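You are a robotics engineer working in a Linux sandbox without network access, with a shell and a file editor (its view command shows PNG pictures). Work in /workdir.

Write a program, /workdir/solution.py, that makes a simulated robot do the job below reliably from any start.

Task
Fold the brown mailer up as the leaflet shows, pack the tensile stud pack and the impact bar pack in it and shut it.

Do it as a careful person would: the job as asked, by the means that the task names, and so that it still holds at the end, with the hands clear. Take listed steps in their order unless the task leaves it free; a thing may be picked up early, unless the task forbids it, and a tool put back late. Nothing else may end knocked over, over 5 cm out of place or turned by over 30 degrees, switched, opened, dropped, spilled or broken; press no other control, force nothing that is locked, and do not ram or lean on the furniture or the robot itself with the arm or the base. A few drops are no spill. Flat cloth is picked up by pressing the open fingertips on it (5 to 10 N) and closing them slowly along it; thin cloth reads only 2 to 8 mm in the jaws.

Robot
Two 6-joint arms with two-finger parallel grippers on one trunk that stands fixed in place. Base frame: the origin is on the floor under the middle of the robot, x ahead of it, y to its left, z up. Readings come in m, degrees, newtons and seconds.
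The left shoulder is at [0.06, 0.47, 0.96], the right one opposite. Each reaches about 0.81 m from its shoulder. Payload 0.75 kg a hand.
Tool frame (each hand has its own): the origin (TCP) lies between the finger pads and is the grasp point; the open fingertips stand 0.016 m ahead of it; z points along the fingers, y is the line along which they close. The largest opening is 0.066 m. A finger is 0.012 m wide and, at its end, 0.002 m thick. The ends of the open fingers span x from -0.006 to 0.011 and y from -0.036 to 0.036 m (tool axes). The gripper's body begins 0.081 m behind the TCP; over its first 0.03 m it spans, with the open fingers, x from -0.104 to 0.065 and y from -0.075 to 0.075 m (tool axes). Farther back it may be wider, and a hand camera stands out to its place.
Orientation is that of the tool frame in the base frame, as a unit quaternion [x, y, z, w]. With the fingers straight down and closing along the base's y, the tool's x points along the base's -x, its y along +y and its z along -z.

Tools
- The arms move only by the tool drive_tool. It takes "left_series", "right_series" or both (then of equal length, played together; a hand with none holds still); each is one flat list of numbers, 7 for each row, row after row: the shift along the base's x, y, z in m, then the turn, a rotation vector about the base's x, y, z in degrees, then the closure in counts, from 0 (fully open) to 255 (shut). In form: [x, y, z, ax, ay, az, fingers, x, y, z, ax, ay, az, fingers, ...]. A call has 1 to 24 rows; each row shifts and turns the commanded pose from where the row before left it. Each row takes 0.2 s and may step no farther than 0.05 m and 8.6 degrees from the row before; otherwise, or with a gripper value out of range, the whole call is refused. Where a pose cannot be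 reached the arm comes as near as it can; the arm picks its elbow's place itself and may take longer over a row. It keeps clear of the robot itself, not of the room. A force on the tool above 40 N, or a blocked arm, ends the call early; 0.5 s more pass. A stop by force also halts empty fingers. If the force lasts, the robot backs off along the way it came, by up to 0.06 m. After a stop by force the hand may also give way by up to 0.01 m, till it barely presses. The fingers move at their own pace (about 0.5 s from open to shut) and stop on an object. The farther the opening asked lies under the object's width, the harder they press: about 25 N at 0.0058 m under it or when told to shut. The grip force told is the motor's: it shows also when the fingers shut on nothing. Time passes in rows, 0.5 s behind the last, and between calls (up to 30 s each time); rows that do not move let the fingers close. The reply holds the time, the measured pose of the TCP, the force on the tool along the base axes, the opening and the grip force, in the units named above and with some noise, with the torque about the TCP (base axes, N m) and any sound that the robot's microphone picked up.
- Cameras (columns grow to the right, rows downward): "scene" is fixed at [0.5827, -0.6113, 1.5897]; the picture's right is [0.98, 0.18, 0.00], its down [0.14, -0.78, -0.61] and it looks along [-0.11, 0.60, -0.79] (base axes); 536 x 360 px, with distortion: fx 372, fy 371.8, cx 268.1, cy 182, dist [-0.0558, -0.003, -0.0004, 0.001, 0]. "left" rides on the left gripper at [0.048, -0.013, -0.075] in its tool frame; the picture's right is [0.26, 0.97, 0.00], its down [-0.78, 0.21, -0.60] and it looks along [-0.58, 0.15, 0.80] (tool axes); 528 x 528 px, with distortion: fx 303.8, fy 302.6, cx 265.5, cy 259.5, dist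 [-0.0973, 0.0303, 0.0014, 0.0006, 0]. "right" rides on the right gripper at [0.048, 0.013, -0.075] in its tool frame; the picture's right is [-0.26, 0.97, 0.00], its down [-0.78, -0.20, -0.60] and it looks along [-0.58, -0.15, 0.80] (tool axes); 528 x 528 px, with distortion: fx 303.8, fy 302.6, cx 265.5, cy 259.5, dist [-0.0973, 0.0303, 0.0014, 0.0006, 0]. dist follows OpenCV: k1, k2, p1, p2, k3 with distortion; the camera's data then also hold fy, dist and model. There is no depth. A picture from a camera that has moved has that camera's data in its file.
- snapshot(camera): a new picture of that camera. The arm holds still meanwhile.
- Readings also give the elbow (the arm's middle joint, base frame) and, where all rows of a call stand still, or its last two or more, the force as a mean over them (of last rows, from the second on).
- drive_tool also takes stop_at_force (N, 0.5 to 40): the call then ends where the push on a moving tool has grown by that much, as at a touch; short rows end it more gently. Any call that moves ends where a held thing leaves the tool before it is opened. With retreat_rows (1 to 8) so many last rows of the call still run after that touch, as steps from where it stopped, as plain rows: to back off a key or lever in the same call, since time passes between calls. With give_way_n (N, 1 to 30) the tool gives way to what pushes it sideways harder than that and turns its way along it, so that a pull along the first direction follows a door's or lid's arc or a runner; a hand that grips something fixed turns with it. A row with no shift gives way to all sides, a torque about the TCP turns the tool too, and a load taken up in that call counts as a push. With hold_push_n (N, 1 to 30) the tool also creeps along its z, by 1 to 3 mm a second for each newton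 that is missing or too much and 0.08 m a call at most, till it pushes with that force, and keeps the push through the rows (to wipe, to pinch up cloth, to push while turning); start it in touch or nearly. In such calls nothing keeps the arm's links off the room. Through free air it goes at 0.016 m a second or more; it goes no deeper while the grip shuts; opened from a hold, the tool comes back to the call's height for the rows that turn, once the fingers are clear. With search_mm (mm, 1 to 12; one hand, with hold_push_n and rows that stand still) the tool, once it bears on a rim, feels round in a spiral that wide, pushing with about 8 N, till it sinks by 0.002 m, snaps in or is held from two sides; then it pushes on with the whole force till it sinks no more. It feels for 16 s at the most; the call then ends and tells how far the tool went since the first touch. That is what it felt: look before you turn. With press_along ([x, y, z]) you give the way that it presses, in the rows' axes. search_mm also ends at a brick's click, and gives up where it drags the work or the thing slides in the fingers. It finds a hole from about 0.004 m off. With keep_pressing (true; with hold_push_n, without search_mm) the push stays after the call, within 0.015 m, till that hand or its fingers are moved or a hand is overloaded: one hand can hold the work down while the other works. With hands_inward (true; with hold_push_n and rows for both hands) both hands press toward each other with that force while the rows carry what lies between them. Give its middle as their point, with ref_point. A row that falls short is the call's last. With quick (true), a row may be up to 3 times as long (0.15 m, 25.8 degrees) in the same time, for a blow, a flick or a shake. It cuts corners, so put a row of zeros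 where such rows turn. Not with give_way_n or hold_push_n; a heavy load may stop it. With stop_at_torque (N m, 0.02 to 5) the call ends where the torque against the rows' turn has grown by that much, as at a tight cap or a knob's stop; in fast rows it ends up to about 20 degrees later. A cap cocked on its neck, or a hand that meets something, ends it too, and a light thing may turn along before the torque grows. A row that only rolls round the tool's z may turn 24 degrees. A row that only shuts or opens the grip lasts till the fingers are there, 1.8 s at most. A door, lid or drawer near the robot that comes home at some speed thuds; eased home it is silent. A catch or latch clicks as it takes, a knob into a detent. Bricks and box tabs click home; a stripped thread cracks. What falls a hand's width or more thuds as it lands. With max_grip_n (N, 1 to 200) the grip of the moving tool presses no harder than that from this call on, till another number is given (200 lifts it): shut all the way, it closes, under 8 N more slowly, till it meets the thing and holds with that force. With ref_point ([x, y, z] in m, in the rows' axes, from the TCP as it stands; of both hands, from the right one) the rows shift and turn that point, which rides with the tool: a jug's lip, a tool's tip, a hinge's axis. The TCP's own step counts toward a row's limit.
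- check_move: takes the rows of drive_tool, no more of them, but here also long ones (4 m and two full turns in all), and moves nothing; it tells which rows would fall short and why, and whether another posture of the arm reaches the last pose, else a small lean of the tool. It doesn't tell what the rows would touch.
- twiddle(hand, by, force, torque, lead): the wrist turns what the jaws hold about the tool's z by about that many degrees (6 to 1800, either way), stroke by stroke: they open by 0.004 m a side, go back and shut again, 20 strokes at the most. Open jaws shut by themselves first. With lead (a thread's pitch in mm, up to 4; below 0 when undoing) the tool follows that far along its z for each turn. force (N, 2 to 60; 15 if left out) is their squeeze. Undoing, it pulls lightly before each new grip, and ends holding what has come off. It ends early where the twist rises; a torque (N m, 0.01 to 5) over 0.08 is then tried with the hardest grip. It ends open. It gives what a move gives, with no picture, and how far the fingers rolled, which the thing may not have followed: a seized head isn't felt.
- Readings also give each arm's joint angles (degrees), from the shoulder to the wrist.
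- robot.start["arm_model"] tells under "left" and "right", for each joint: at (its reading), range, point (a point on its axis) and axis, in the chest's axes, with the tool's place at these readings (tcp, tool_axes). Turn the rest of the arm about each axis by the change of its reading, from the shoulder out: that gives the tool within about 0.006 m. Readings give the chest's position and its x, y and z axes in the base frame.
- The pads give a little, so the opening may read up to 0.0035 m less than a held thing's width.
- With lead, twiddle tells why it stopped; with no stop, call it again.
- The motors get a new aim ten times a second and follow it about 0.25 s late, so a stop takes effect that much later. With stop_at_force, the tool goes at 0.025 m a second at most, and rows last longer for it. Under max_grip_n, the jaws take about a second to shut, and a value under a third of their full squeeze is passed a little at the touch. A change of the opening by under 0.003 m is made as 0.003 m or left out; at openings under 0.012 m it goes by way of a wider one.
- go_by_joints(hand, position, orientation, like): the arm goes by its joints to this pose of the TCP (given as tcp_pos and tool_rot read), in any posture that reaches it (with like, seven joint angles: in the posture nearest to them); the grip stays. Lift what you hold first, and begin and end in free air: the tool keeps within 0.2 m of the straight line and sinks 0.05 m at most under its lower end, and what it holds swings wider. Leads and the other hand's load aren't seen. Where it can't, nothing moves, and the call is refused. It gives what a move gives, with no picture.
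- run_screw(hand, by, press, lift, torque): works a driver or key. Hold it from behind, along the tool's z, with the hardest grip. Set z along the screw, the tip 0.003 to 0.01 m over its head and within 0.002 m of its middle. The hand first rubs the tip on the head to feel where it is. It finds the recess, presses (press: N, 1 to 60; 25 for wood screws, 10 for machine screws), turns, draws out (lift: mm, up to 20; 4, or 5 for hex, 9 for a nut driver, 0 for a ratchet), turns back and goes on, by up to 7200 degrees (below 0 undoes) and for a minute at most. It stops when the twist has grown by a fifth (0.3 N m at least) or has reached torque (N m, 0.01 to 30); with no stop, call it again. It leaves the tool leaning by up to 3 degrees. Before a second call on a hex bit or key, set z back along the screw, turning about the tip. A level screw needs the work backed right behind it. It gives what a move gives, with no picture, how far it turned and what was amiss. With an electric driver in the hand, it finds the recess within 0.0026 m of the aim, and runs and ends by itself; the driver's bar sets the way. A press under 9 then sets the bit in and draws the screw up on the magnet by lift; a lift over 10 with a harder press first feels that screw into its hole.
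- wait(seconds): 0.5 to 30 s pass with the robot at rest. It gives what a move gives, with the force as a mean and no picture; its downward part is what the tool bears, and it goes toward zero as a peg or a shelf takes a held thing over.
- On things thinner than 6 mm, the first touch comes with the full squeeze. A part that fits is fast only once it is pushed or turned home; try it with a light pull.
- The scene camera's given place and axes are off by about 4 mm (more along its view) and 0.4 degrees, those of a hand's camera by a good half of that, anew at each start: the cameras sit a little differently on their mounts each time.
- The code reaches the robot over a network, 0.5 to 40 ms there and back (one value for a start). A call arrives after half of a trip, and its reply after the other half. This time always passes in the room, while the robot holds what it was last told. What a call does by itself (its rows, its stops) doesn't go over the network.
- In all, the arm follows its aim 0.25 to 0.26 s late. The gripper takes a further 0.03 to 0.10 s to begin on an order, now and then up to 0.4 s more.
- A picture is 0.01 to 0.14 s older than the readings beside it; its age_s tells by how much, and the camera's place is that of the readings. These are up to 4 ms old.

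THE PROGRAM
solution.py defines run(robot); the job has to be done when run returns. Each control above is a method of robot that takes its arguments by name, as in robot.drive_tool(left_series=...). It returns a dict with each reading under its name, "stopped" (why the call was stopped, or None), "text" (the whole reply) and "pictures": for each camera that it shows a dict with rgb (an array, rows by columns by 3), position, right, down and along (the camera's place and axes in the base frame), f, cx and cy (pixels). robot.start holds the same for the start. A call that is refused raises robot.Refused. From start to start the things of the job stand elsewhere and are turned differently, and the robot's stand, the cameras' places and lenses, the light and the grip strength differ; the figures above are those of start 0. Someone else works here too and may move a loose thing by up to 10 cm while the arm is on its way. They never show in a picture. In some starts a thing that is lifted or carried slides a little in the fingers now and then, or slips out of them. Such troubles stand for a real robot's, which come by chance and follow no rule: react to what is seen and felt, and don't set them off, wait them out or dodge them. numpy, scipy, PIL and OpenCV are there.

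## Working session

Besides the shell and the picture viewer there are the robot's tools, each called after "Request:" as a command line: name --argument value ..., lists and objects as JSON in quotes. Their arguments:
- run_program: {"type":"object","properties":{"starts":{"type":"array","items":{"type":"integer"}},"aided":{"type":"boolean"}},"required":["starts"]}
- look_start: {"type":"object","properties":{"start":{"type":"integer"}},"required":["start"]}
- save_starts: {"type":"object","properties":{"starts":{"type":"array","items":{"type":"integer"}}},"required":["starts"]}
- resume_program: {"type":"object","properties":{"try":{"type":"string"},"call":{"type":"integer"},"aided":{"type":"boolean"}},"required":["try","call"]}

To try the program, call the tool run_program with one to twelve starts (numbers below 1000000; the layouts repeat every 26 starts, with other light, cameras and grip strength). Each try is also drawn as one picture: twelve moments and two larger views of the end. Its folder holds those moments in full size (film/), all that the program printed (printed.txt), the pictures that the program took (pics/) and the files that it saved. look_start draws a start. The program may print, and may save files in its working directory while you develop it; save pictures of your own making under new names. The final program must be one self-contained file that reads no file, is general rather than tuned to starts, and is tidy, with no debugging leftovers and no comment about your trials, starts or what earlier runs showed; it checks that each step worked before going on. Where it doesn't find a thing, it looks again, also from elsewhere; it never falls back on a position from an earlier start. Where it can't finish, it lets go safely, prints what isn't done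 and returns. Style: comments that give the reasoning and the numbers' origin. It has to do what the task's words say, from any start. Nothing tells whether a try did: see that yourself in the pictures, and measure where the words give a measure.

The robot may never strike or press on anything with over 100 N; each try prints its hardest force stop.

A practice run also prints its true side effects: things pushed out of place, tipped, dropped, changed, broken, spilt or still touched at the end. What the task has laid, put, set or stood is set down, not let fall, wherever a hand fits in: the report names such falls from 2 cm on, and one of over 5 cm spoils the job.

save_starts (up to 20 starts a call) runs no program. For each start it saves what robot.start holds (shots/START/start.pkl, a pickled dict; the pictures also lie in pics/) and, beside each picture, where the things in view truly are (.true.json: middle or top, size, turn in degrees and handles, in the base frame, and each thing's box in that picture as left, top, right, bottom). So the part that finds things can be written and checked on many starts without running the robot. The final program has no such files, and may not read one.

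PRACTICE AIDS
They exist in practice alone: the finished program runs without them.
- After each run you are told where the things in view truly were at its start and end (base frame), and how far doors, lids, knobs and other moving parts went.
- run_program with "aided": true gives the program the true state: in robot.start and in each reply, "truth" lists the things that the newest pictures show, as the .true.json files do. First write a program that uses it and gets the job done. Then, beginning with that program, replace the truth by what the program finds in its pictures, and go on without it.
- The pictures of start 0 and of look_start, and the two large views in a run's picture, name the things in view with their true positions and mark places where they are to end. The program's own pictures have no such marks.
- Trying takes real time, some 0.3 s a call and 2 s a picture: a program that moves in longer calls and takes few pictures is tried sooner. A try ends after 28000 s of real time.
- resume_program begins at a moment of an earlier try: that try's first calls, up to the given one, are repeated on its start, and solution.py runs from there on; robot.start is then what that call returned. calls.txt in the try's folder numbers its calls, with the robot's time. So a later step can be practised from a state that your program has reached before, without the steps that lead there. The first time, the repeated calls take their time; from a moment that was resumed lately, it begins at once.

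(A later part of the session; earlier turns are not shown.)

View /workdir/runs/113_start186/film.png

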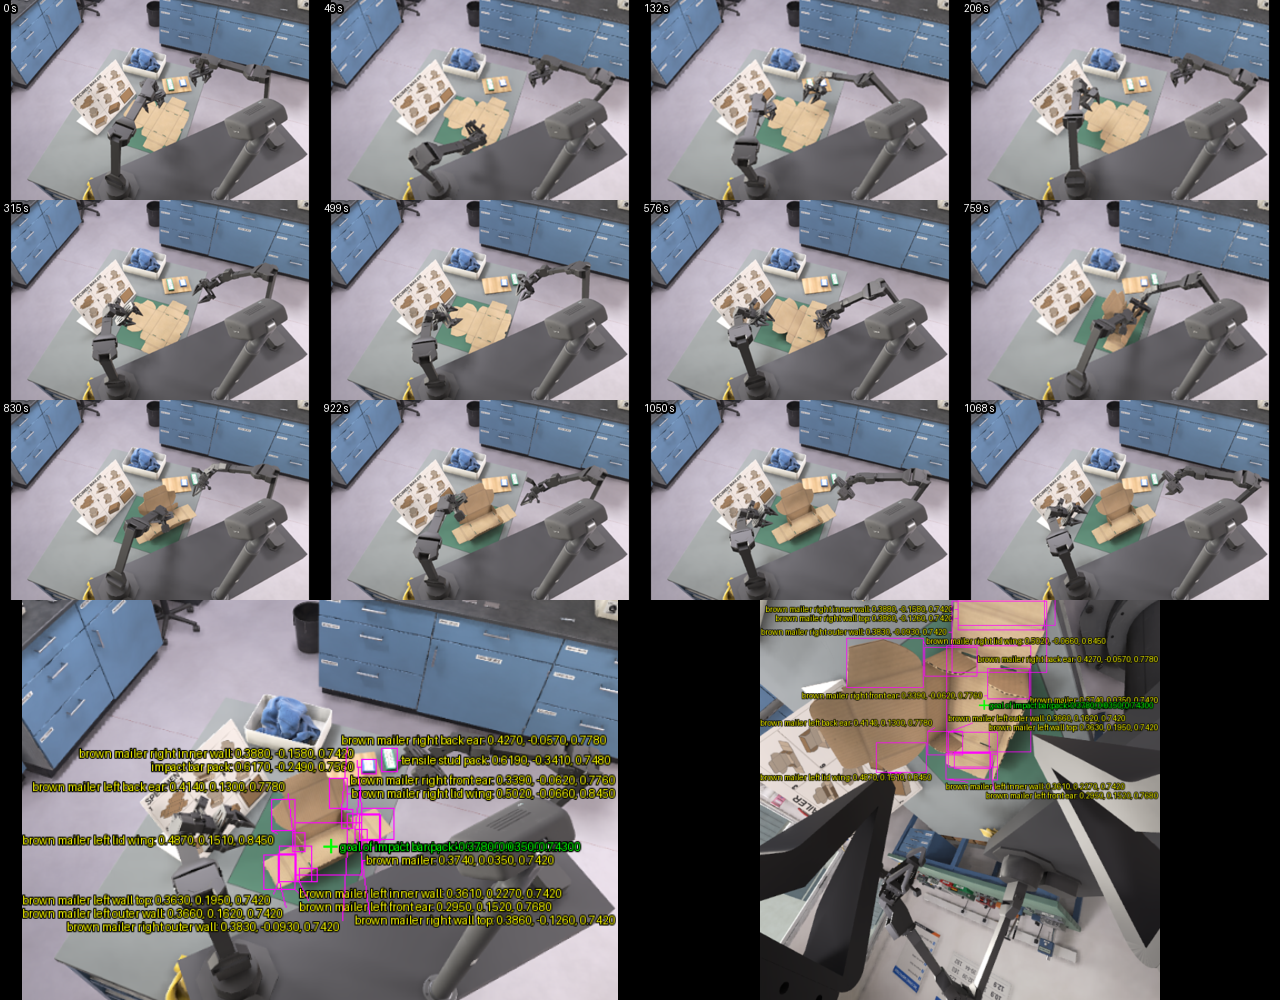

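```bash
cd /workdir && cat src/f_folding.py
```

```text
# ----------------------------------------------------------------------------------------------------------------------
# Ways to touch the card. A crease is elastic up to about 13 degrees and keeps about 0.6 of what it is bent beyond,
# more when it is held for a while; so a wall that is to stand at 85 degrees is folded to 145.
# ----------------------------------------------------------------------------------------------------------------------

def hold_way(spots, lean=45, force=20, **options):
    """Shut fingers come down on the flat card at one of these spots (x, y, cost)."""
    turns = turns_within(lean + 1)
    points = np.repeat([(x, y, SKIN) for x, y, _ in spots], len(turns), 0)
    cost = np.concatenate([(lean_of(turns) / 30) ** 2 + spot[2] for spot in spots])
    return [Waypoint(points, np.tile(turns, (len(spots), 1, 1)), normal=-EZ, cost=cost, back=back,
                     force=-EZ * force * (back == 0), **options) for back in (70, 30, 0)]


def touch_down(hand, point, force):
    hand.to(point + EZ * 6, speed=60, free=True)
    hand.settle()
    hand.to(point, speed=25)
    hand.to(point, -EZ * force, hold=1)


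def hold_along(hand, route, force):
    force *= hand.cell.ease ** .5
    hand.arrive(route[:2])
    glance(hand.cell, hand.other.name)
    touch_down(hand, route[-1].point, force)
    hand.cell.holder = hand.name, force


def hold_down(hand, spots, room, force, lean=45, cost=None):
    """Holds the mailer on the mat, clear of the room that the other hand is going to need."""
    waypoints, other = hold_way(spots, lean, force), hand.other.arm
    if cost:
        waypoints[-1].cost += cost(waypoints[-1])
    avoid = np.vstack([room, swept_balls(other, [(other.goal, other.goal_opening)])])
    hold_along(hand, hand.plan(waypoints, rigid=True, avoid=avoid), force)


def lowest_corner(R, y):
    corners = vec((0, y, 16), (9.5, y, 16))
    return corners[corners @ R[2] < (corners @ R[2]).min() + .3].mean(0)


def jaws(point, out, lean, opening, face=.5, low=True, **options):
    """A waypoint for jaws that open along `out` and lean out that way; the planner may tilt them sideways.

    A positive `face` works with the outer finger's pad, a negative one with the inner finger's back, that far from the
    pad. With `low` it is the fingertip's lowest corner that goes to the point.
    """
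    turns, tips, cost = [], [], []
    for tilt in range(-45, 46, 9):
        for flip in (1, -1):
            turns.append(rot(np.cross(EZ, out) * lean) @ rot(out * tilt) @ frame(-EZ, out * flip))
            y = flip * np.sign(face) * (opening / 2 + abs(face))
            tips.append(lowest_corner(turns[-1], y) if low else (TIP[0], y, TIP[2]))
            cost.append((tilt / 30) ** 2)
    return Waypoint(point, turns, opening, tips, cost=cost, **options)


def pinch_way(cell, name, grasps, states, away, back=(65, 35), opening=36, touch=()):
    """The hand takes a panel by its faces and rides on it through these states (angles, pose of the mailer or None).

    `grasps` holds (point, direction of the fingers, cost) on the flat blank, `away` (back, offset) for the retreat.
    """
    turns = np.array([frame((*along, 0), EZ * flip) for _, along, _ in grasps for flip in (1, -1)])
    points = np.repeat([(*point, 0) for point, _, _ in grasps], 2, 0)
    cost = np.repeat([grasp[2] for grasp in grasps], 2) / len(states)

    def at(angles, box, offset=ZERO, **options):
        T = panel_poses(cell.angles_with(angles))[name]
        return Waypoint(apply(T, points) + offset, T[:3, :3] @ turns, cost=cost, angles=angles, ignore=(name,),
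                        touch=touch, box=box, **options)

    return ([at(*states[0], back=d, opening=opening) for d in (*back, 0)] + [at(*state) for state in states]
            + [at(*states[-1], offset, back=d, opening=14) for d, offset in away])


class Edge:
    """A free edge of the flat blank, to be pried up by `top` degrees about a hinge.

    The finger pushes against the edge with `push` and lifts with `lift`, which its friction of about 0.5 has to bear.
    `fade` lessens the push with the angle. With `insist` the hand makes up for what it has fallen behind.
    """

    def __init__(self, point, out, hinge, top, lift, push, panels, axis=None, fade=((25, 50), (1, .6)), insist=False):
        self.point, self.out, self.hinge = vec(*point, -SKIN), out, vec(*hinge, -SKIN)
        self.axis = np.cross(out, EZ) if axis is None else axis
        self.top, self.lift, self.push, self.panels, self.fade, self.insist = top, lift, push, panels, fade, insist

    def turned(self, angle, offset=ZERO):
        return about(self.hinge + offset, self.axis * angle)

    def way(self):
        beside = self.point + self.out * 9
        return [jaws(point, self.out, 8, OPEN, 1, ignore=self.panels)
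                for point in (beside + EZ * 70, beside + EZ * 9, beside, apply(self.turned(self.top), self.point))]


def pry(hand, route, edge):
    """Lifts an edge by friction, with the pad of the outer finger. The crease keeps enough to get under it later."""
    push, out, beside = edge.push * hand.cell.ease, edge.out, edge.point + edge.out * 9
    hand.arrive(route[:2])
    hand.to(beside - EZ, -EZ * 4, speed=15, hold=1)
    hindered = hand.point[2] < -4.6  # the finger has landed beside the mat, and would push on the mat's edge
    for _ in range(3):
        if hindered:  # it glides just over the mat and comes down next to the card
            glide = EZ * (max(hand.point[2], -SKIN) + 1)
            hand.to(hand.point * LEVEL + glide, ZERO, speed=20)
            hand.to(edge.point * LEVEL + out * 1.5 + glide, speed=20, hold=1)
            hand.to(edge.point + out * 1.5 - EZ, -EZ * 3, speed=15, hold=1)
        hand.to(edge.point * LEVEL + EZ * hand.point[2] - out * 1.5, -out * push - EZ * 3, speed=15, hold=1)
        hindered = (hand.point - edge.point) @ out > 3.5  # in some postures the push wedges the tip on the mat
        if not hindered:
            break
    for _ in range(3):
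        if -hand.force @ out < push * .6:
            hand.to(hand.point - out * 2, speed=15, hold=1)
    # The load comes off the mat bit by bit, so that the joints' friction has turned round before the lift.
    start = hand.point
    hand.move(*[Goal(hand.pose_at(start + EZ * rise), EZ * lift - out * push)
                for rise, lift in ((0, -2), (0, -1), (0, 0), (.4, .4), (.8, .8))], hold=1)
    start = hand.point * LEVEL + start * EZ

    def on_arc(angle, lift=0., loose=0.):
        X = edge.turned(angle, start - edge.point)
        force = X[:3, :3] @ (EZ * lift - out * push * np.interp(angle, *edge.fade))
        return Goal(hand.pose_at(apply(X, start + out * loose)), ZERO if loose else force)

    hand.move(*[on_arc(a, edge.lift * min(1, a / 14)) for a in np.linspace(edge.top / 13, edge.top, 6)], speed=45)
    behind = np.degrees(norm(hand.aim - hand.point) / norm(np.cross(edge.point - edge.hinge, edge.axis)))
    if edge.insist and behind > 4:
        hand.move(on_arc(edge.top + behind, edge.lift * 1.2), speed=45)
    hand.move(on_arc(edge.top - 5, loose=3), on_arc(edge.top * .6, loose=12), speed=25)
    hand.leave((0, 0, 60))


def folding_force(angle, force, out, down):
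    """A push square to a wall, with a share of it downward so that the mailer doesn't slide."""
    return unit(arc(ZERO, 1 - down, angle + 90, out) - down * EZ) * force


OVERFOLD = ((139, 6), (144, 9))  # the last angles and forces of an overfold, for planning


def overfold(hand, stations, name, hinge, out, radius, goal, force):
    """Pushes a wall over in steps, each aimed from where the fingertip has got to, and lets the crease set."""
    def angle():
        d = hand.point - hinge
        return np.degrees(np.arctan2(d[2], d @ out)) - .7

    def push(at, newtons):
        return folding_force(at, newtons, out, np.interp(at, (108, 135), (0, .45)))

    most = 21  # with the joints' friction on top, more would come near the robot's stop at 40 N
    for _ in range(20):
        before = angle()
        if before > goal - 2.5:
            break
        aim = min(before + (10 if before < 125 else 6), goal)
        station = min(stations, key=lambda s: abs(s.angles[name] - aim))
        hand.arm.point = station.tip
        hand.move(Goal(hand.pose_at(arc(hinge, radius, aim + .7, out), station.R), push(aim, force), station.opening),
                  speed=25, hold=1)
        if force >= most and angle() < before + 1:
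            break
        force = min(most, force + np.clip((aim - angle()) * .5, .5, 4))
    hand.to(hand.point, push(angle(), force * .85))
    hand.cell.wait(25)


# ----------------------------------------------------------------------------------------------------------------------
# Leaflet, step 2: the back wall. It carries the lid, so it is raised by the far edge of the lid's left wing.
# ----------------------------------------------------------------------------------------------------------------------

def wing_edge(push=6.2, top=39):
    return Edge((-112, 224.8), heading(109.6), (0, 66), top, 1.8, push, COVER, EX, ((28, 39), (1, .9)))


def raised_wing_edge(back, lid):
    """Where that edge has got to, and its level outward direction."""
    edge = wing_edge()
    return (apply(panel_poses(dict(back=back, lid=lid))[LEFT.wing], edge.point),
            unit(edge.out * (cos(back + lid), 1, 0)))


def heave_way(back, lid):
    """The outer finger hooks under the pried edge and takes the whole cover up to about the vertical."""
    def at(angle, bend, under, offset=ZERO, **options):
        point, out = raised_wing_edge(angle, lid + bend)
        slope = angle + lid + bend
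        lean = np.interp(slope, (55, 100), (38, 23))
        return jaws(point - arc(ZERO, under, max(90 - lean, slope), out) + offset, out, lean, OPEN,
                    angles=dict(back=angle, lid=lid + bend), touch=(LEFT.wing,), **options)

    point, out = raised_wing_edge(back, lid)
    under = min(14, point[2] + .5)
    way = [at(back, 0, under, offset) for offset in (out * 9 + EZ * 70, out * 9, -out * 1.5)]
    for angle in np.linspace(back + 6, min(84, 94 - lid), 8):
        bend = min(angle - back, 10)  # the lid's crease bends elastically under the load
        slope = angle + lid + bend
        way.append(at(angle, bend, np.interp(slope, (15, 45, 85), (under, max(under - 2, 9), 15)),
                      force=arc(ZERO, bend * .15, slope + 90, EY)))
    return way


def heave(hand):
    cell = hand.cell
    route = hand.plan(heave_way(cell.angles['back'], cell.angles['lid']))
    hand.arrive(route[:2])
    slack = 0.  # more than about 4 N along the lid would buckle its crease, so the hand yields outward
    for station in route[2:]:
        slope = station.angles['back'] + station.angles['lid']
        radial, hand.arm.point = arc(ZERO, 1, slope, EY), station.tip
        point = station.point + radial * slack * np.interp(slope, (60, 90), (1, 0))
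        hand.move(Goal(hand.pose_at(point, station.R), station.force, station.opening), speed=50)
        slack += max((hand.point - hand.aim) @ radial - 1.5, 0) * .8
    cell.angles['back'] = 36
    hand.follow(route[-2:-7:-1], 70, loaded=False)
    hand.leave((0, 12, 60))
    look(cell, dict(back=(0, 60), lid=(-6, 50)), [hand.name])


BACK_HINGE = vec(-35, BASE_Y, 0)


def back_way(back, lid):
    """Shut fingers raise the cover from behind, slide down it onto the back wall, and fold that over."""
    def at(point, lean, back_now, lid_now, out=EY, **options):
        return jaws(point, out, lean, 0, -2, angles=dict(back=back_now, lid=lid_now), touch=COVER, **options)

    def on_wing(angle, bend, offset=ZERO, **options):
        point, out = raised_wing_edge(angle, lid + bend)
        slope = angle + lid + bend
        lean = np.interp(slope, (30, 60, 95), (24, 26, 35))
        return at(point - arc(ZERO, 17, max(110 - lean, slope), out) + offset, lean, angle, lid + bend, out, **options)

    def on_wall(angle, lean, lid_now, force):
        return at(arc(BACK_HINGE, 49, angle, EY, SKIN), lean, angle, lid_now, force=force)

    way = [on_wing(back, 0, EY * 10 + EZ * 70), on_wing(back, 0, EY * 10)]
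    top = max(78 - lid, back + 4)
    for share in (.25, .5, .75, 1):
        angle = back + (top - back) * share
        way.append(on_wing(angle, 9 * share, force=arc(ZERO, 1.5 * share, angle + lid + 100, EY)))
    for angle, lean, height in (((top + 88) / 2, 43, 60), (88, 45, 41)):
        bent = min(lid + 6, 102 - angle)
        point = outer_face(dict(back=angle, lid=bent), 'lid', BACK_HINGE[0] - 30, LID_Y + height)[0]
        way.append(at(point, lean, angle, bent, force=-EY * 2.5))
    way += [on_wall(angle, lean, bent, arc(ZERO, force, angle + 90, EY))
            for angle, lean, bent, force in ((92, 45, 0, 4.5), (105, 45, 0, 5), (120, 44, -5, 6.5), (132, 42, -22, 9))]
    way += [on_wall(angle, 42, 104 - angle, folding_force(angle, force + 3, EY, .5)) for angle, force in OVERFOLD]
    retreat = ((0, -25, 45), 42), ((0, 5, 52), 45), ((-20, 30, 110), 40), ((-60, 30, 190), 30)
    return way + [jaws(BACK_HINGE + offset, EY, lean, 0, -2, ignore=COVER) for offset, lean in retreat]


BODY_EDGES = np.float32([box[:3] + box[3:] * u for box in BODY_BOXES for u in grid(*[(-1, 1.1, .5)] * 3)
                         if (abs(u) == 1).sum() > 1])


def lid_stop_cost(waypoint):
    """The lid swings against the holding gripper as the back wall goes over. That should stop it at about 104 degrees,
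    far from its crease and by the lid itself rather than a wing: so it ends leaning back, out of the later work."""
    crease = arc(EY * BASE_Y, WALL_HEIGHT, OVERFOLD[-1][0], EY)
    points = BODY_EDGES @ np.float32(np.swapaxes(waypoint.R, 1, 2)) + np.float32(waypoint.T[:, None, :3, 3] - crease)
    x, y, z = np.moveaxis(points, -1, 0)
    radius, angle = np.hypot(y, z), np.degrees(np.arctan2(z, y))
    any_panel = np.where((abs(x) < np.where(radius < 120, 145, 92)) & (radius < 185), angle, 150).min(1)
    on_lid = np.where((abs(x) < 80) & (radius < 165), angle, 150)
    first = np.arange(len(on_lid)), on_lid.argmin(1)
    return (((on_lid[first] - 104) / 5) ** 2 + (outside(radius[first], 100) / 10) ** 2
            + (outside(on_lid[first] - any_panel, 0, 3) / 2) ** 2)


def raise_back(cell):
    hand = Hand(cell, 'left')
    prying = hand.plan(wing_edge().way(), rigid=True, avoid=())
    later = hand.plan(heave_way(6, 0), avoid=()) + hand.plan(back_way(38, 0), avoid=())[:-4]
    spots = [(x - 20, y, x / 30 + (y + 40) / 25) for x in (0, 30, 60) for y in (-48, -32, -16)]
    hold_down(hand.other, spots, hand.room_for(prying + later), 20, 54, lid_stop_cost)
    pushes = iter((4, 4.7, 5.4, 6.2))

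    def pry_wing():
        # A short, firm pry loosens the back crease; the long one has to be light, or the lid's crease buckles.
        pry(hand, prying, wing_edge(top=20))
        pry(hand, prying, wing_edge(next(pushes)))
        cell.angles.update(back=5, lid=-1)
        look(cell, dict(back=(0, 12, 1), lid=(-4, 20, 1)), [hand.name])
< truncated lines 288-377 >
...t_pry(cell)
    need(plan.cost < BLOCKED, 'there is no room at the front wall')
    top = 51 if plate_gap(place_of(cell.box)[None], LEFT.front_ear)[0] > 5 else 36  # its ear may be under the plate
    hold_along(hand.other, plan.holding, 20)
    pushes = iter((10, 12, 14))

    def pry_front():
        pry(hand, plan.route, front_edge(plan.x, top, next(pushes)))
        cell.angles['front'] = top * .4
        look(cell, dict(front=(0, 30, 1)), [hand.name])

    repeat_until(lambda: cell.angles['front'] > 7, pry_front, 3, 'the front wall stays flat')
    hand.other.leave()
    look(cell)


def raise_front(cell):
    hand, plan = Hand(cell, 'right'), plan_front_sweep(cell)
    need(plan.cost < 1.5 * BLOCKED, 'there is no room at the front wall')
    hold_along(hand.other, plan.holding, 22)
    route = plan.route
    hand.arrive(route[:2])
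    for stations, speed in ((route[2:7], 50), (route[7:-2], 35), (route[-2:-1], 25)):
        hand.follow(stations, speed)
    overfold(hand, route[-4:], 'front', vec(plan.x - 8, -BASE_Y, 0), -EY, 44, 145, 8)
    cell.angles['front'] = 85
    hand.follow(route[-3:-9:-1], loaded=False)
    hand.leave((0, -10, 70))
    hand.other.leave()
    look(cell, {'front': (10, 104), LEFT.front_ear: (-24, 4), RIGHT.front_ear: (-24, 4)})


# ----------------------------------------------------------------------------------------------------------------------
# Leaflet, step 3: the ears
# ----------------------------------------------------------------------------------------------------------------------

def ear_way(cell, side, name):
    """Shut fingers push an ear round to 152 degrees, 43 mm from its crease."""
    start, wall_sign = cell.angles[name], 1 if name == side.back_ear else -1

    def at(angle, gap=0., **options):
        angles, height = {name: angle}, np.interp(angle, (40, 100), (20, 26))
        point, normal = outer_face(cell.angles_with(angles), name, side.sign * (EAR_X + 43),
                                   wall_sign * (BASE_Y + height), gap)
        facing = ANY_TURN[:, :, 2] @ normal  # the fingers should point at the card, so that their tip touches it
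        cost = (outside(facing, -.1) / .08) ** 2 if gap else (outside(facing, .2) / .25) ** 2 * (angle < 75)
        return Waypoint(point, normal=normal, angles=angles, force=normal * 1.4 * (not gap), cost=cost, **options)

    pushes = [at(angle, touch=(name,)) for angle in (*np.linspace(start + 12, 146, 8), 152)]
    for push in pushes[1:3]:  # a finger's flank on the ear's upper edge would jam it and turn the whole mailer
        flank = hand_gaps(push.T, 0, card_points(IDENTITY, cell.angles_with(push.angles), (name,)))[0]
        push.cost += (outside(flank, 0) / 1.3) ** 2
    return [at(start, 14 + .3 * max(-start, 0), back=back) for back in (60, 25, 0)] + pushes


def open_ears(cell, side):
    return [name for name in side.ears if cell.angles[name] < 75]


def fold_ears(cell, side):
    hand, ears = Hand(cell, side.hand), open_ears(cell, side)
    ahead, stations = copy.copy(cell), []
    for name in ears:
        stations += Hand(ahead, side.hand).plan(ear_way(ahead, side, name), avoid=())
        ahead.angles = ahead.angles_with({name: 90})
    hold_down(hand.other, [(-side.sign * x, 0, (x - 30) / 30) for x in (30, 50, 70)], hand.room_for(stations), 12)
    for name in ears:
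        route = hand.plan(ear_way(cell, side, name))
        hand.arrive(route[:3])
        hand.follow(route[3:-3], 60)
        hand.trace(route[-3:], 4, 40)
        cell.wait(20)
        cell.angles[name] = 88
        hand.follow(route[-2:-7:-1], 70, loaded=False)
        hand.leave()
        if name == ears[-1]:
            hand.other.leave()
        look(cell, {PANELS[name].parent: (60, 94), name: (-20, 110, 3)}, [hand.name] if cell.holder else HANDS)


# ----------------------------------------------------------------------------------------------------------------------
# Leaflet, steps 4 and 5: a side's outer wall goes up, and its inner wall is rolled over the ears till the tabs click
# ----------------------------------------------------------------------------------------------------------------------

class DoubleWall:
    """The ways for one side. Its state is the angles of its three creases: outer wall, narrow top, inner wall."""

    def __init__(self, side):
        self.side, self.out, self.hinge = side, side.out, side.out * BASE_X
        self.edge = Edge((side.sign * SIDE_END, 0), side.out, (side.sign * TOP_X, 0), 51, 2.2, 9, side.walls)

    def state(self, cell):
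        return [cell.angles[name] for name in self.side.walls]

    def on_inner_wall(self, outer, top, inner, along=SIDE_END - INNER_X):
        crease = arc(self.hinge, WALL_HEIGHT, outer, self.out) + arc(ZERO, INNER_X - TOP_X, outer + top, self.out)
        return arc(crease, along, outer + top + inner, self.out, SKIN)

    def under_edge(self, state, lean, depth):
        """Where the fingertip is when the free edge rests `depth` up the finger."""
        return self.on_inner_wall(*state) - arc(ZERO, depth, max(110 - lean, sum(state)), self.out)

    def at(self, point, lean, opening=0, face=-2, force=ZERO):
        return jaws(point, self.out, lean, opening, face, False, force=force, ignore=self.side.walls + self.side.ears)

    def lift_way(self, outer, top, inner):
        """Shut fingers get under the pried edge and raise the whole side to the vertical."""
        point, out = self.under_edge((outer, top, inner), 35, 15), self.out
        point[2] = max(point[2], 1)
        way = [self.at(point + out * 8 + EZ * 70, 35), self.at(point + out * 8, 35),
               self.at(point, 35, force=-out * 1.5)]
        for angle, lean, depth in ((12, 38, 15), (27, 42, 16), (45, 44, 18), (60, 42, 20), (75, 38, 22), (90, 34, 24)):
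            state = angle, top + 8, inner + 8  # the creases give elastically
            way.append(self.at(self.under_edge(state, lean, depth), lean, force=arc(ZERO, 1.4, sum(state) + 90, out)))
        return way

    def roll_way(self, outer, top, inner):
        """The inner finger's back sets the outer wall against the ears and turns the inner wall over them."""
        out = self.out
        point = self.under_edge((outer, top, inner), 38, 38) + arc(ZERO, 15, outer + top + inner - 90, out)
        way = [self.at(point + arc(ZERO, 70, 62, out), 38), self.at(point, 38)]
        for angle, lean, opening in ((outer + 8, 38, 0), ((outer + 96) / 2, 36, 0), (88, 34, 10)):
            state = min(angle, max(outer + 8, 190 - top - inner)), top + 6, inner + 6
            way.append(self.at(self.under_edge(state, lean, 39), lean, opening,
                               force=arc(ZERO, 2, sum(state) + 113, out)))
        for angle, lean, opening in ((18, 32, 18), (35, 28, 26), (55, 24, 34), (72, 20, 38)):
            state = 92, min(max(angle, top + 6), 106 - inner), inner + 12
            way.append(self.at(self.on_inner_wall(*state, 18), lean, opening,
                               force=arc(ZERO, 4.5, sum(state) + 90 + max(60 - state[1], 0) / 2, out)))
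        return way + self.descent()

    def reroll_way(self, outer, *_):
        """A wall that has sprung open is still curled, so the outer finger only has to set it upright."""
        def behind(angle, gap=0):
            return arc(self.hinge, 50, angle, self.out, SKIN + gap)

        way = [self.at(behind(outer, 7) + arc(ZERO, back, 56, self.out), 38, 54, .5) for back in (70, 0)]
        for angle, lean, opening, force in ((62, 36, 52, 1.5), (76, 28, 46, 2), (91, 20, 36, 3)):
            way.append(self.at(behind(max(angle, outer + 5)), lean, opening, .5,
                               arc(ZERO, force, angle + 90, self.out)))
        return way + self.descent()

    def descent(self):
        """The jaws go down astride the wall, and the inner finger takes the inner wall along."""
        return [self.at(self.out * x + EZ * z, lean, 36, -.1, -EZ * force)
                for x, z, lean, force in ((72, 46, 14, 4), (69, 35, 8, 3), (67, 23, 3, 2), (66, 12, 0, 0))]


def brace_way(side, states):
    """Open fingers lie across the sloping corners of a side's two ears. A state gives the angles of the front and the
    back wall, the height above the corners and the force."""
    choices = [(lean, flip) for lean in (48, 54, 60) for flip in (1, -1)]
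    turns = np.array([frame(-side.out * sin(lean) - EZ * cos(lean), EY * flip) for lean, flip in choices])
    tips = [(14.3, 0, 0) if R[2, 0] < 0 else (-7.2, 0, 0) for R in turns]  # the fingers' lower flank

    def at(front, back, height, force):
        a, b = [arc(side.out * EAR_X + out * BASE_Y, 48.8, angle, out, -44)
                for out, angle in ((-EY, front), (EY, back))]
        slope = np.degrees(np.arctan2((b - a)[2], (b - a)[1]))
        return Waypoint((a + b) / 2 + EZ * height, rot(EX * slope) @ turns, min(OPEN, norm(b - a) - 16), tips,
                        cost=[((lean - 54) / 6) ** 2 for lean, _ in choices], ignore=side.ears, force=-EZ * force)

    return [at(*state) for state in states]


def brace(cell, side):
    """Holds the front and back wall by this side's ears. They have to stand at 85 to 90 degrees, or the inner wall of
    the other side can't pass between them."""
    def walls():
        return vec(cell.angles['front'], cell.angles['back'])

    hand, goal = Hand(cell, side.hand), 87.3
    states = [(*walls(), height, force) for height, force in ((70, 0), (9, 0), (0, 4), (0, 10))]
    route = hand.plan(brace_way(side, states + [(goal, goal, 0, 10)]), rigid=True)
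    hand.arrive(route[:2])
    hand.follow(route[2:4], 12, hold=2)
    for _ in range(4):
        look(cell, hands=[hand.other.name], move=False, doubts=dict(front=3., back=3.))
        error = abs(walls() - goal).max()
        if error < 1.5:
            return
        states = [(*angles, 0, 10) for angles in np.linspace(walls(), goal, int(error / 3) + 2)]
        now, *ahead = [Station(cell, waypoint, route[0].index) for waypoint in brace_way(side, states)]
        seat, wider = inverse(now.pose) @ hand.arm.goal, hand.arm.goal_opening - now.opening
        hand.move(*[Goal(s.pose @ seat, s.force, np.clip(s.opening + wider, 0, OPEN)) for s in ahead], speed=12, hold=3)
        cell.angles.update(front=goal, back=goal)


UPRIGHT_WALLS = dict(back=(70, 94), front=(70, 94))


def clicked(cell):
    return cell.clicks >= 2 * len(cell.latched) + 2  # two tabs a side


def roll_side(cell, side):
    hand, wall, first = Hand(cell, side.hand), DoubleWall(side), not cell.latched
    if not first or cell.angles[side.outer] < 28:
        prying = hand.plan(wall.edge.way(), rigid=True, avoid=())
        later = hand.plan(wall.lift_way(0, 2, 16), avoid=())
        if not first:  # the other side keeps the walls square, so holding the base is enough for the roll too
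            later += hand.plan(wall.roll_way(42, 3, 18), avoid=())
        hold_down(hand.other, [(-side.sign * x, 0, x / 30) for x in (0, 25, 50, 65)], hand.room_for(prying + later), 18)

    def pry_side():
        pry(hand, prying, wall.edge)
        cell.angles.update({side.top: 2, side.inner: 14})
        look(cell, {side.inner: (-2, 34)}, [hand.name])

    def lift_side():
        lifting = hand.plan(wall.lift_way(*wall.state(cell)))
        hand.arrive(lifting[:2])
        hand.follow(lifting[2:])
        cell.angles[side.outer] = 42
        hand.follow(lifting[-2:-6:-1], 60, loaded=False)
        hand.leave(side.out * 30 + EZ * 60)
        look(cell, {side.outer: (0, 60), side.inner: (0, 40)}, [hand.name], focus=('front', 'back') * first)

    repeat_until(lambda: wall.on_inner_wall(*wall.state(cell))[2] > 8, pry_side, 5, 'the side stays flat')
    repeat_until(lambda: cell.angles[side.outer] >= 28, lift_side, 2, 'the outer wall stays flat')
    if first:
        if cell.holder:
            hand.other.leave()
        brace(cell, LEFT if side is RIGHT else RIGHT)
    state = wall.state(cell)
    route = hand.plan((wall.reroll_way if sum(state[1:]) > 70 else wall.roll_way)(*state))
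    hand.arrive(route[:2])
    hand.follow(route[2:-5], 35, turn=15)
    hand.follow(route[-5:-4], 25, turn=15)
    if not first:
        attempt(hand.other.leave)  # it stands where the inner wall comes down
    hand.follow(route[-4:], 25, turn=15)
    cell.angles.update(side.rolled)
    squeeze_side(cell, side, braced=first)


def squeeze_side(cell, side, braced=False):
    """The jaws are astride the double wall, which is 9 mm thick when shut. They squeeze its foot till the tabs reach
    their slots; where that doesn't click, they take hold of it and draw it down."""
    hand = Hand(cell, side.hand)
    cell.holder, hand.arm.point = None, TIP
    if braced:
        attempt(hand.other.to, hand.other.point + EZ * 4, ZERO, speed=20)
    hand.grip(4.5)
    for tries_left in (3, 2, 1, 0):
        hand.grip(15, 2)
        hand.to((*hand.point[:2], 18), speed=30)
        if clicked(cell) or not tries_left:
            break
        hand.grip(8)
        hand.to((*hand.point[:2], 3), speed=15, hold=1)
    hand.to(hand.aim + EZ * 6, opening=34)
    hand.leave((0, 0, 60))
    if braced:
        hand.other.leave((0, 0, 40))
    look(cell, UPRIGHT_WALLS, slack=18, either=(side.rolled, side.sprung))


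def press_tabs(cell, side):
    """Presses on the narrow top of a wall that stands but hasn't clicked."""
    hand, turns = Hand(cell, side.hand), turns_within(32)
    cost = (1 + turns[:, 2, 2]) * 60 + turns[:, 1, 0] ** 2 * 2
    for y, force in ((0, 12), (-30, 15), (30, 15)):
        if clicked(cell):
            break
        top = vec(side.sign * 94, y, WALL_HEIGHT + SKIN)
        route = hand.plan([Waypoint(top, turns, normal=-EZ, back=back, cost=cost, touch=CREASES * (back == 0))
                           for back in (45, 8, 0)], rigid=True)
        hand.arrive(route[:2])
        hand.follow(route[2:], 15)
        hand.to(route[2].point, -EZ * force, hold=3)
        hand.leave((0, 0, 30))
    look(cell, {**UPRIGHT_WALLS, 'lid': (-40, 10)}, either=(side.rolled,) + (side.sprung,) * (not clicked(cell)))


def latch_side(cell, side):
    if cell.angles[side.outer] < 80:
        roll_side(cell, side)
    else:
        hand, wall = Hand(cell, side.hand), DoubleWall(side)
        route = hand.plan([wall.at(side.out * 95 + EZ * z, 0, 38, 0) for z in (95, 60, 13)], rigid=True)
        hand.arrive(route[:2])
        glance(cell, hand.other.name)
        hand.follow(route[2:], 30)
        squeeze_side(cell, side)
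    need(cell.angles[side.outer] > 80, 'the side wall has sprung open')
    if not clicked(cell):
        press_tabs(cell, side)
    cell.tab_presses += 1
    # A wall that still stands after three rounds of this is latched, even if a click went unheard.
    if clicked(cell) or (cell.tab_presses > 2 and cell.angles[side.outer] > 80):
        cell.latched.add(side.hand)
        cell.clicks, cell.tab_presses = 2 * len(cell.latched), 0
        cell.angles.update(dict.fromkeys(side.ears, 90.))
```

```bash
cd /workdir && cat dev/probe.py; cat dev/off.py; ls dev; sed -n 486,492p runs/113_start186/calls.txt | cut -c1-400
```

```text
# ---- development probe (not part of the final program) ----
import sys as _sys, pickle as _pickle, traceback as _tb, time as _time
_S = dict(n=0, truth={}, t=0, log=open('log.txt', 'a'))
def _log(*a): print(*a, file=_S['log'], flush=True)
def _who():
    f = _sys._getframe(2); out = []
    while f and len(out) < 3:
        if f.f_code.co_name not in ('drive', 'move', 'to', 'follow', '_drive', '_call', 'call', 'attempt', 'repeat_until', '<lambda>', '_carry_out', 'carry_out', 'run', '<module>', '<genexpr>', '<listcomp>') and f.f_code.co_filename == _log.__code__.co_filename:
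            out.append(f'{f.f_code.co_name}:{f.f_lineno}')
        f = f.f_back
    return '<'.join(out)
_call0 = Cell.call
def _call(self, control, **k):
    r = _call0(self, control, **k); _S['n'] += 1; _S['t'] = r.get('time', _S['t'])
    for t in r.get('truth', []): _S['truth'][t['name']] = t
    odd = [l for l in r['text'].split('\n') if l.startswith('heard') or 'out of reach' in l]
    if r.get('stopped') or odd: _log('  !!', _S['n'], r.get('stopped'), *[l[:200] for l in odd])
    if control == 'drive_tool':
        _log(_S['n'], _who(), *[f"{h[0]} {Hand(self, h).point.round(1)} e{(Hand(self, h).point - Hand(self, h).aim).round(1)} F{Hand(self, h).force.round(1)} w{self.arms[h].opening:.0f}" for h in HANDS if h + '_series' in k])
    return r
Cell.call = _call
def _state(cell):
    out = f"box {place_of(cell.box).round(1)} " + ' '.join(f"{''.join(w[0] for w in n.split()) if ' ' in n else n}={a:.0f}" for n, a in cell.angles.items() if abs(a) > 3)
    m = _S['truth'].get('brown mailer')
    if m: out += f"\n      TRUE {(np.array(m['centre'][:2]) * 1000).round(1)} {m['yaw']} tilt {m['tilt']} " + ' '.join(f"{n[13:]}={t['now']:.0f}" for n, t in _S['truth'].items() if n.startswith('brown mailer') and 'now' in t and abs(t['now']) > 3)
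    return out
_look0 = look
def look(cell, *a, **k): _look0(cell, *a, **k); _log('  look', _S['n'], _state(cell))
_fit0 = fit
def fit(model, *a, **k):
    r = _fit0(model, *a, **k); who = _sys._getframe(1).f_code.co_name
    if who in ('fitted', 'track'): _log('    share', who, round(float(r), 2), getattr(model, 'edges_seen', None), place_of(model.pose).round(1))
    return r
_see0 = see_pack
def see_pack(cell, pack):
    _see0(cell, pack); t = _S['truth'].get(pack.name)
    _log('  see', pack.name[:3], pack.centre.round(), round(yaw_of(pack.pose)), 'in box', apply(inverse(cell.box), pack.centre).round(), 'mat', apply(inverse(cell.mat), pack.centre).round(), 'board', place_of(cell.board).round(), t and ('TRUE', (np.array(t['centre']) * 1000).round(), t['yaw'], t['tilt']))
_hand0 = see_at_hand
def see_at_hand(cell, pack):
    T = pack.pose; ok = _hand0(cell, pack); _log('  at hand', ok, difference(T, pack.pose).round(1)); return ok
_choose0 = choose_move
def choose_move(cell, pack):
    m = _choose0(cell, pack); _log('move', m.kind, m.pack.name[:3], round(m.cost), m.goal[:3, 3].round(), round(yaw_of(m.goal))); return m
_recover0 = recover
def recover(cell, creases):
    e = _sys.exc_info(); _log('FAILED', _S['n'], e[1], [f'{f.name}:{f.lineno}' for f in _tb.extract_tb(e[2])][1:]); _recover0(cell, creases)
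_letgo0 = let_go
def let_go(cell):
    e = _sys.exc_info()
    if e[0] and not issubclass(e[0], Setback): _log('CRASH', _tb.format_exc())
    _letgo0(cell)
_carry_out0 = carry_out
def carry_out(cell, step):
    def action(c): _log('=====', step.task, 'call', _S['n'], 't', round(_S['t'])); step.action(c)
    try:
        with open(f"state_{_S['n']}.pkl", 'wb') as f: f.write(_pickle.dumps(_plain({k: v for k, v in vars(cell).items() if k != 'robot'})))
        _log('MARK', step.task, 'call', _S['n'], 't', round(_S['t']))
    except Exception as e: _log('no state', e)
    _carry_out0(cell, step._replace(action=action)); _log('DONE' if step.done() else 'SKIPPED', step.task)
def _plain(v):
    if isinstance(v, dict): return {k: _plain(x) for k, x in v.items()}
    if isinstance(v, list): return [_plain(x) for x in v]
    if isinstance(v, (Arm, Chain, Camera, Pack)): return {'__class__': type(v).__name__, **_plain(vars(v))}
    return v
def _revive(v):
    if isinstance(v, list): return [_revive(x) for x in v]
    if not isinstance(v, dict): return v
    v = {k: _revive(x) for k, x in v.items()}
    if '__class__' not in v: return v
    c = globals()[v.pop('__class__')]; o = c.__new__(c); vars(o).update(v); return o
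"""offline helpers: load a state and rebuild cameras from saved pictures"""
import sys, os, json, pickle, glob, cv2, numpy as np
src=''.join(open(f).read() for f in sorted(glob.glob('/workdir/src/*.py')))
exec(compile(src,'sol','exec'),globals())
def _revive(v):
    if isinstance(v, list): return [_revive(x) for x in v]
    if not isinstance(v, dict): return v
    v = {k: _revive(x) for k, x in v.items()}
    if '__class__' not in v: return v
    c = globals()[v.pop('__class__')]; o = c.__new__(c); vars(o).update(v); return o
def state(d,n):
    cell=Cell.__new__(Cell); vars(cell).update(_revive(pickle.load(open(f'{d}/state_{n}.pkl','rb')))); return cell
def picture(d,n):
    j=json.load(open(f'{d}/pics/{n}.json')); j['rgb']=cv2.imread(f'{d}/pics/{n}.png')[...,::-1].copy(); return j
def cam(cell,d,n,opening=OPEN):
    p=picture(d,n); name=n.split('_')[1]; c=Camera(p)
    if name=='scene': c.pose=cell.scene_correction@c.pose
    else:
        arm=cell.arms[name]
        first=Camera(picture(d,'000_'+name)) if os.path.exists(f'{d}/pics/000_{name}.json') else arm.camera
        if not hasattr(arm,'mount0'):
            # nominal mount from the stated figures
            s=1 if name=='right' else -1
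            arm.mount0=pose(nearest_rotation(np.column_stack([(-.26*s,.97,0),(-.78,-.205*s,-.6),(-.58,-.15*s,.8)])),(48,13*s,-75))
            arm.mount0=pose(arm.camera_mount[:3,:3],arm.mount0[:3,3])
        T=c.pose@inverse(arm.mount0); q=arm.nominal.solve(T,arm.nominal.posture(T))[0]
        T=arm.chain.pose(q+arm.offset); c.pose=T@arm.camera_mount; c.hand=name; c.tool=T
        c.clear_pixels=pixels_beside_fingers(c,T,opening)
    c.image=cv2.GaussianBlur(p['rgb'].astype(np.float32),(0,0),.7); c.rgb=p['rgb']; return c
def draw(c,*models,size=400,text=''):
    im=c.rgb[...,::-1].copy()
    for m,col in zip(models,((0,255,255),(255,0,255),(255,255,0))):
        s=sights(m,c)
        if s is not None:
            for p in s.pixels: cv2.circle(im,tuple(int(v) for v in p),1,col,-1)
    k=size/im.shape[1]; im=cv2.resize(im,None,fx=k,fy=k); o=np.zeros((size,size,3),np.uint8); o[:im.shape[0]]=im[:size]; cv2.putText(o,text,(5,15),0,.5,(0,255,255),1); return o
def sheet(ims,path='/tmp/m.png',n=4):
    ims=list(ims)
    while len(ims)%n: ims.append(ims[0]*0)
    cv2.imwrite(path,np.vstack([np.hstack(ims[i:i+n]) for i in range(0,len(ims),n)]))
boards.pkl
boardtrack.py
bot.py
cal1.py
cal2.py
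cal3.py
col.py
dry.py
dry2.py
e1.py
e10.py
e11.py
e12.py
e13.py
e14.py
e15.py
e16.py
e17.py
e18.py
e19.py
e2.py
e20.py
e21.py
e22.py
e23.py
e24.py
e25.py
e26.py
e3.py
e30.py
e31.py
e32.py
e33.py
e34.py
e35.py
e36.py
e37.py
e38.py
e39.py
e4.py
e40.py
e41.py
e42.py
e43.py
e44.py
e45.py
e46.py
e47.py
e48.py
e5.py
e50.py
e51.py
e52.py
e53.py
e54.py
e55.py
e56.py
e57.py
e58.py
e59.py
e6.py
e7.py
e8.py
e9.py
edge.py
geo.py
handview.py
id1.py
id2.py
id3.py
id4.py
id5.py
job.py
lib0.py
look.py
maps.py
maps2.py
maps3.py
mats.pkl
mont.py
off.py
ops.py
outline.py
packs.py
plan.py
plan2.py
prim.py
probe.py
regress.py
relook.py
res.py
resume.py
see.py
stage.py
t1.py
util.py
486 1002.5 s drive_tool
487 1004.3 s drive_tool
488 1005.0 s drive_tool
489 1005.7 s drive_tool
490 1006.5 s drive_tool
491 1007.2 s drive_tool
492 1008.9 s drive_tool
```

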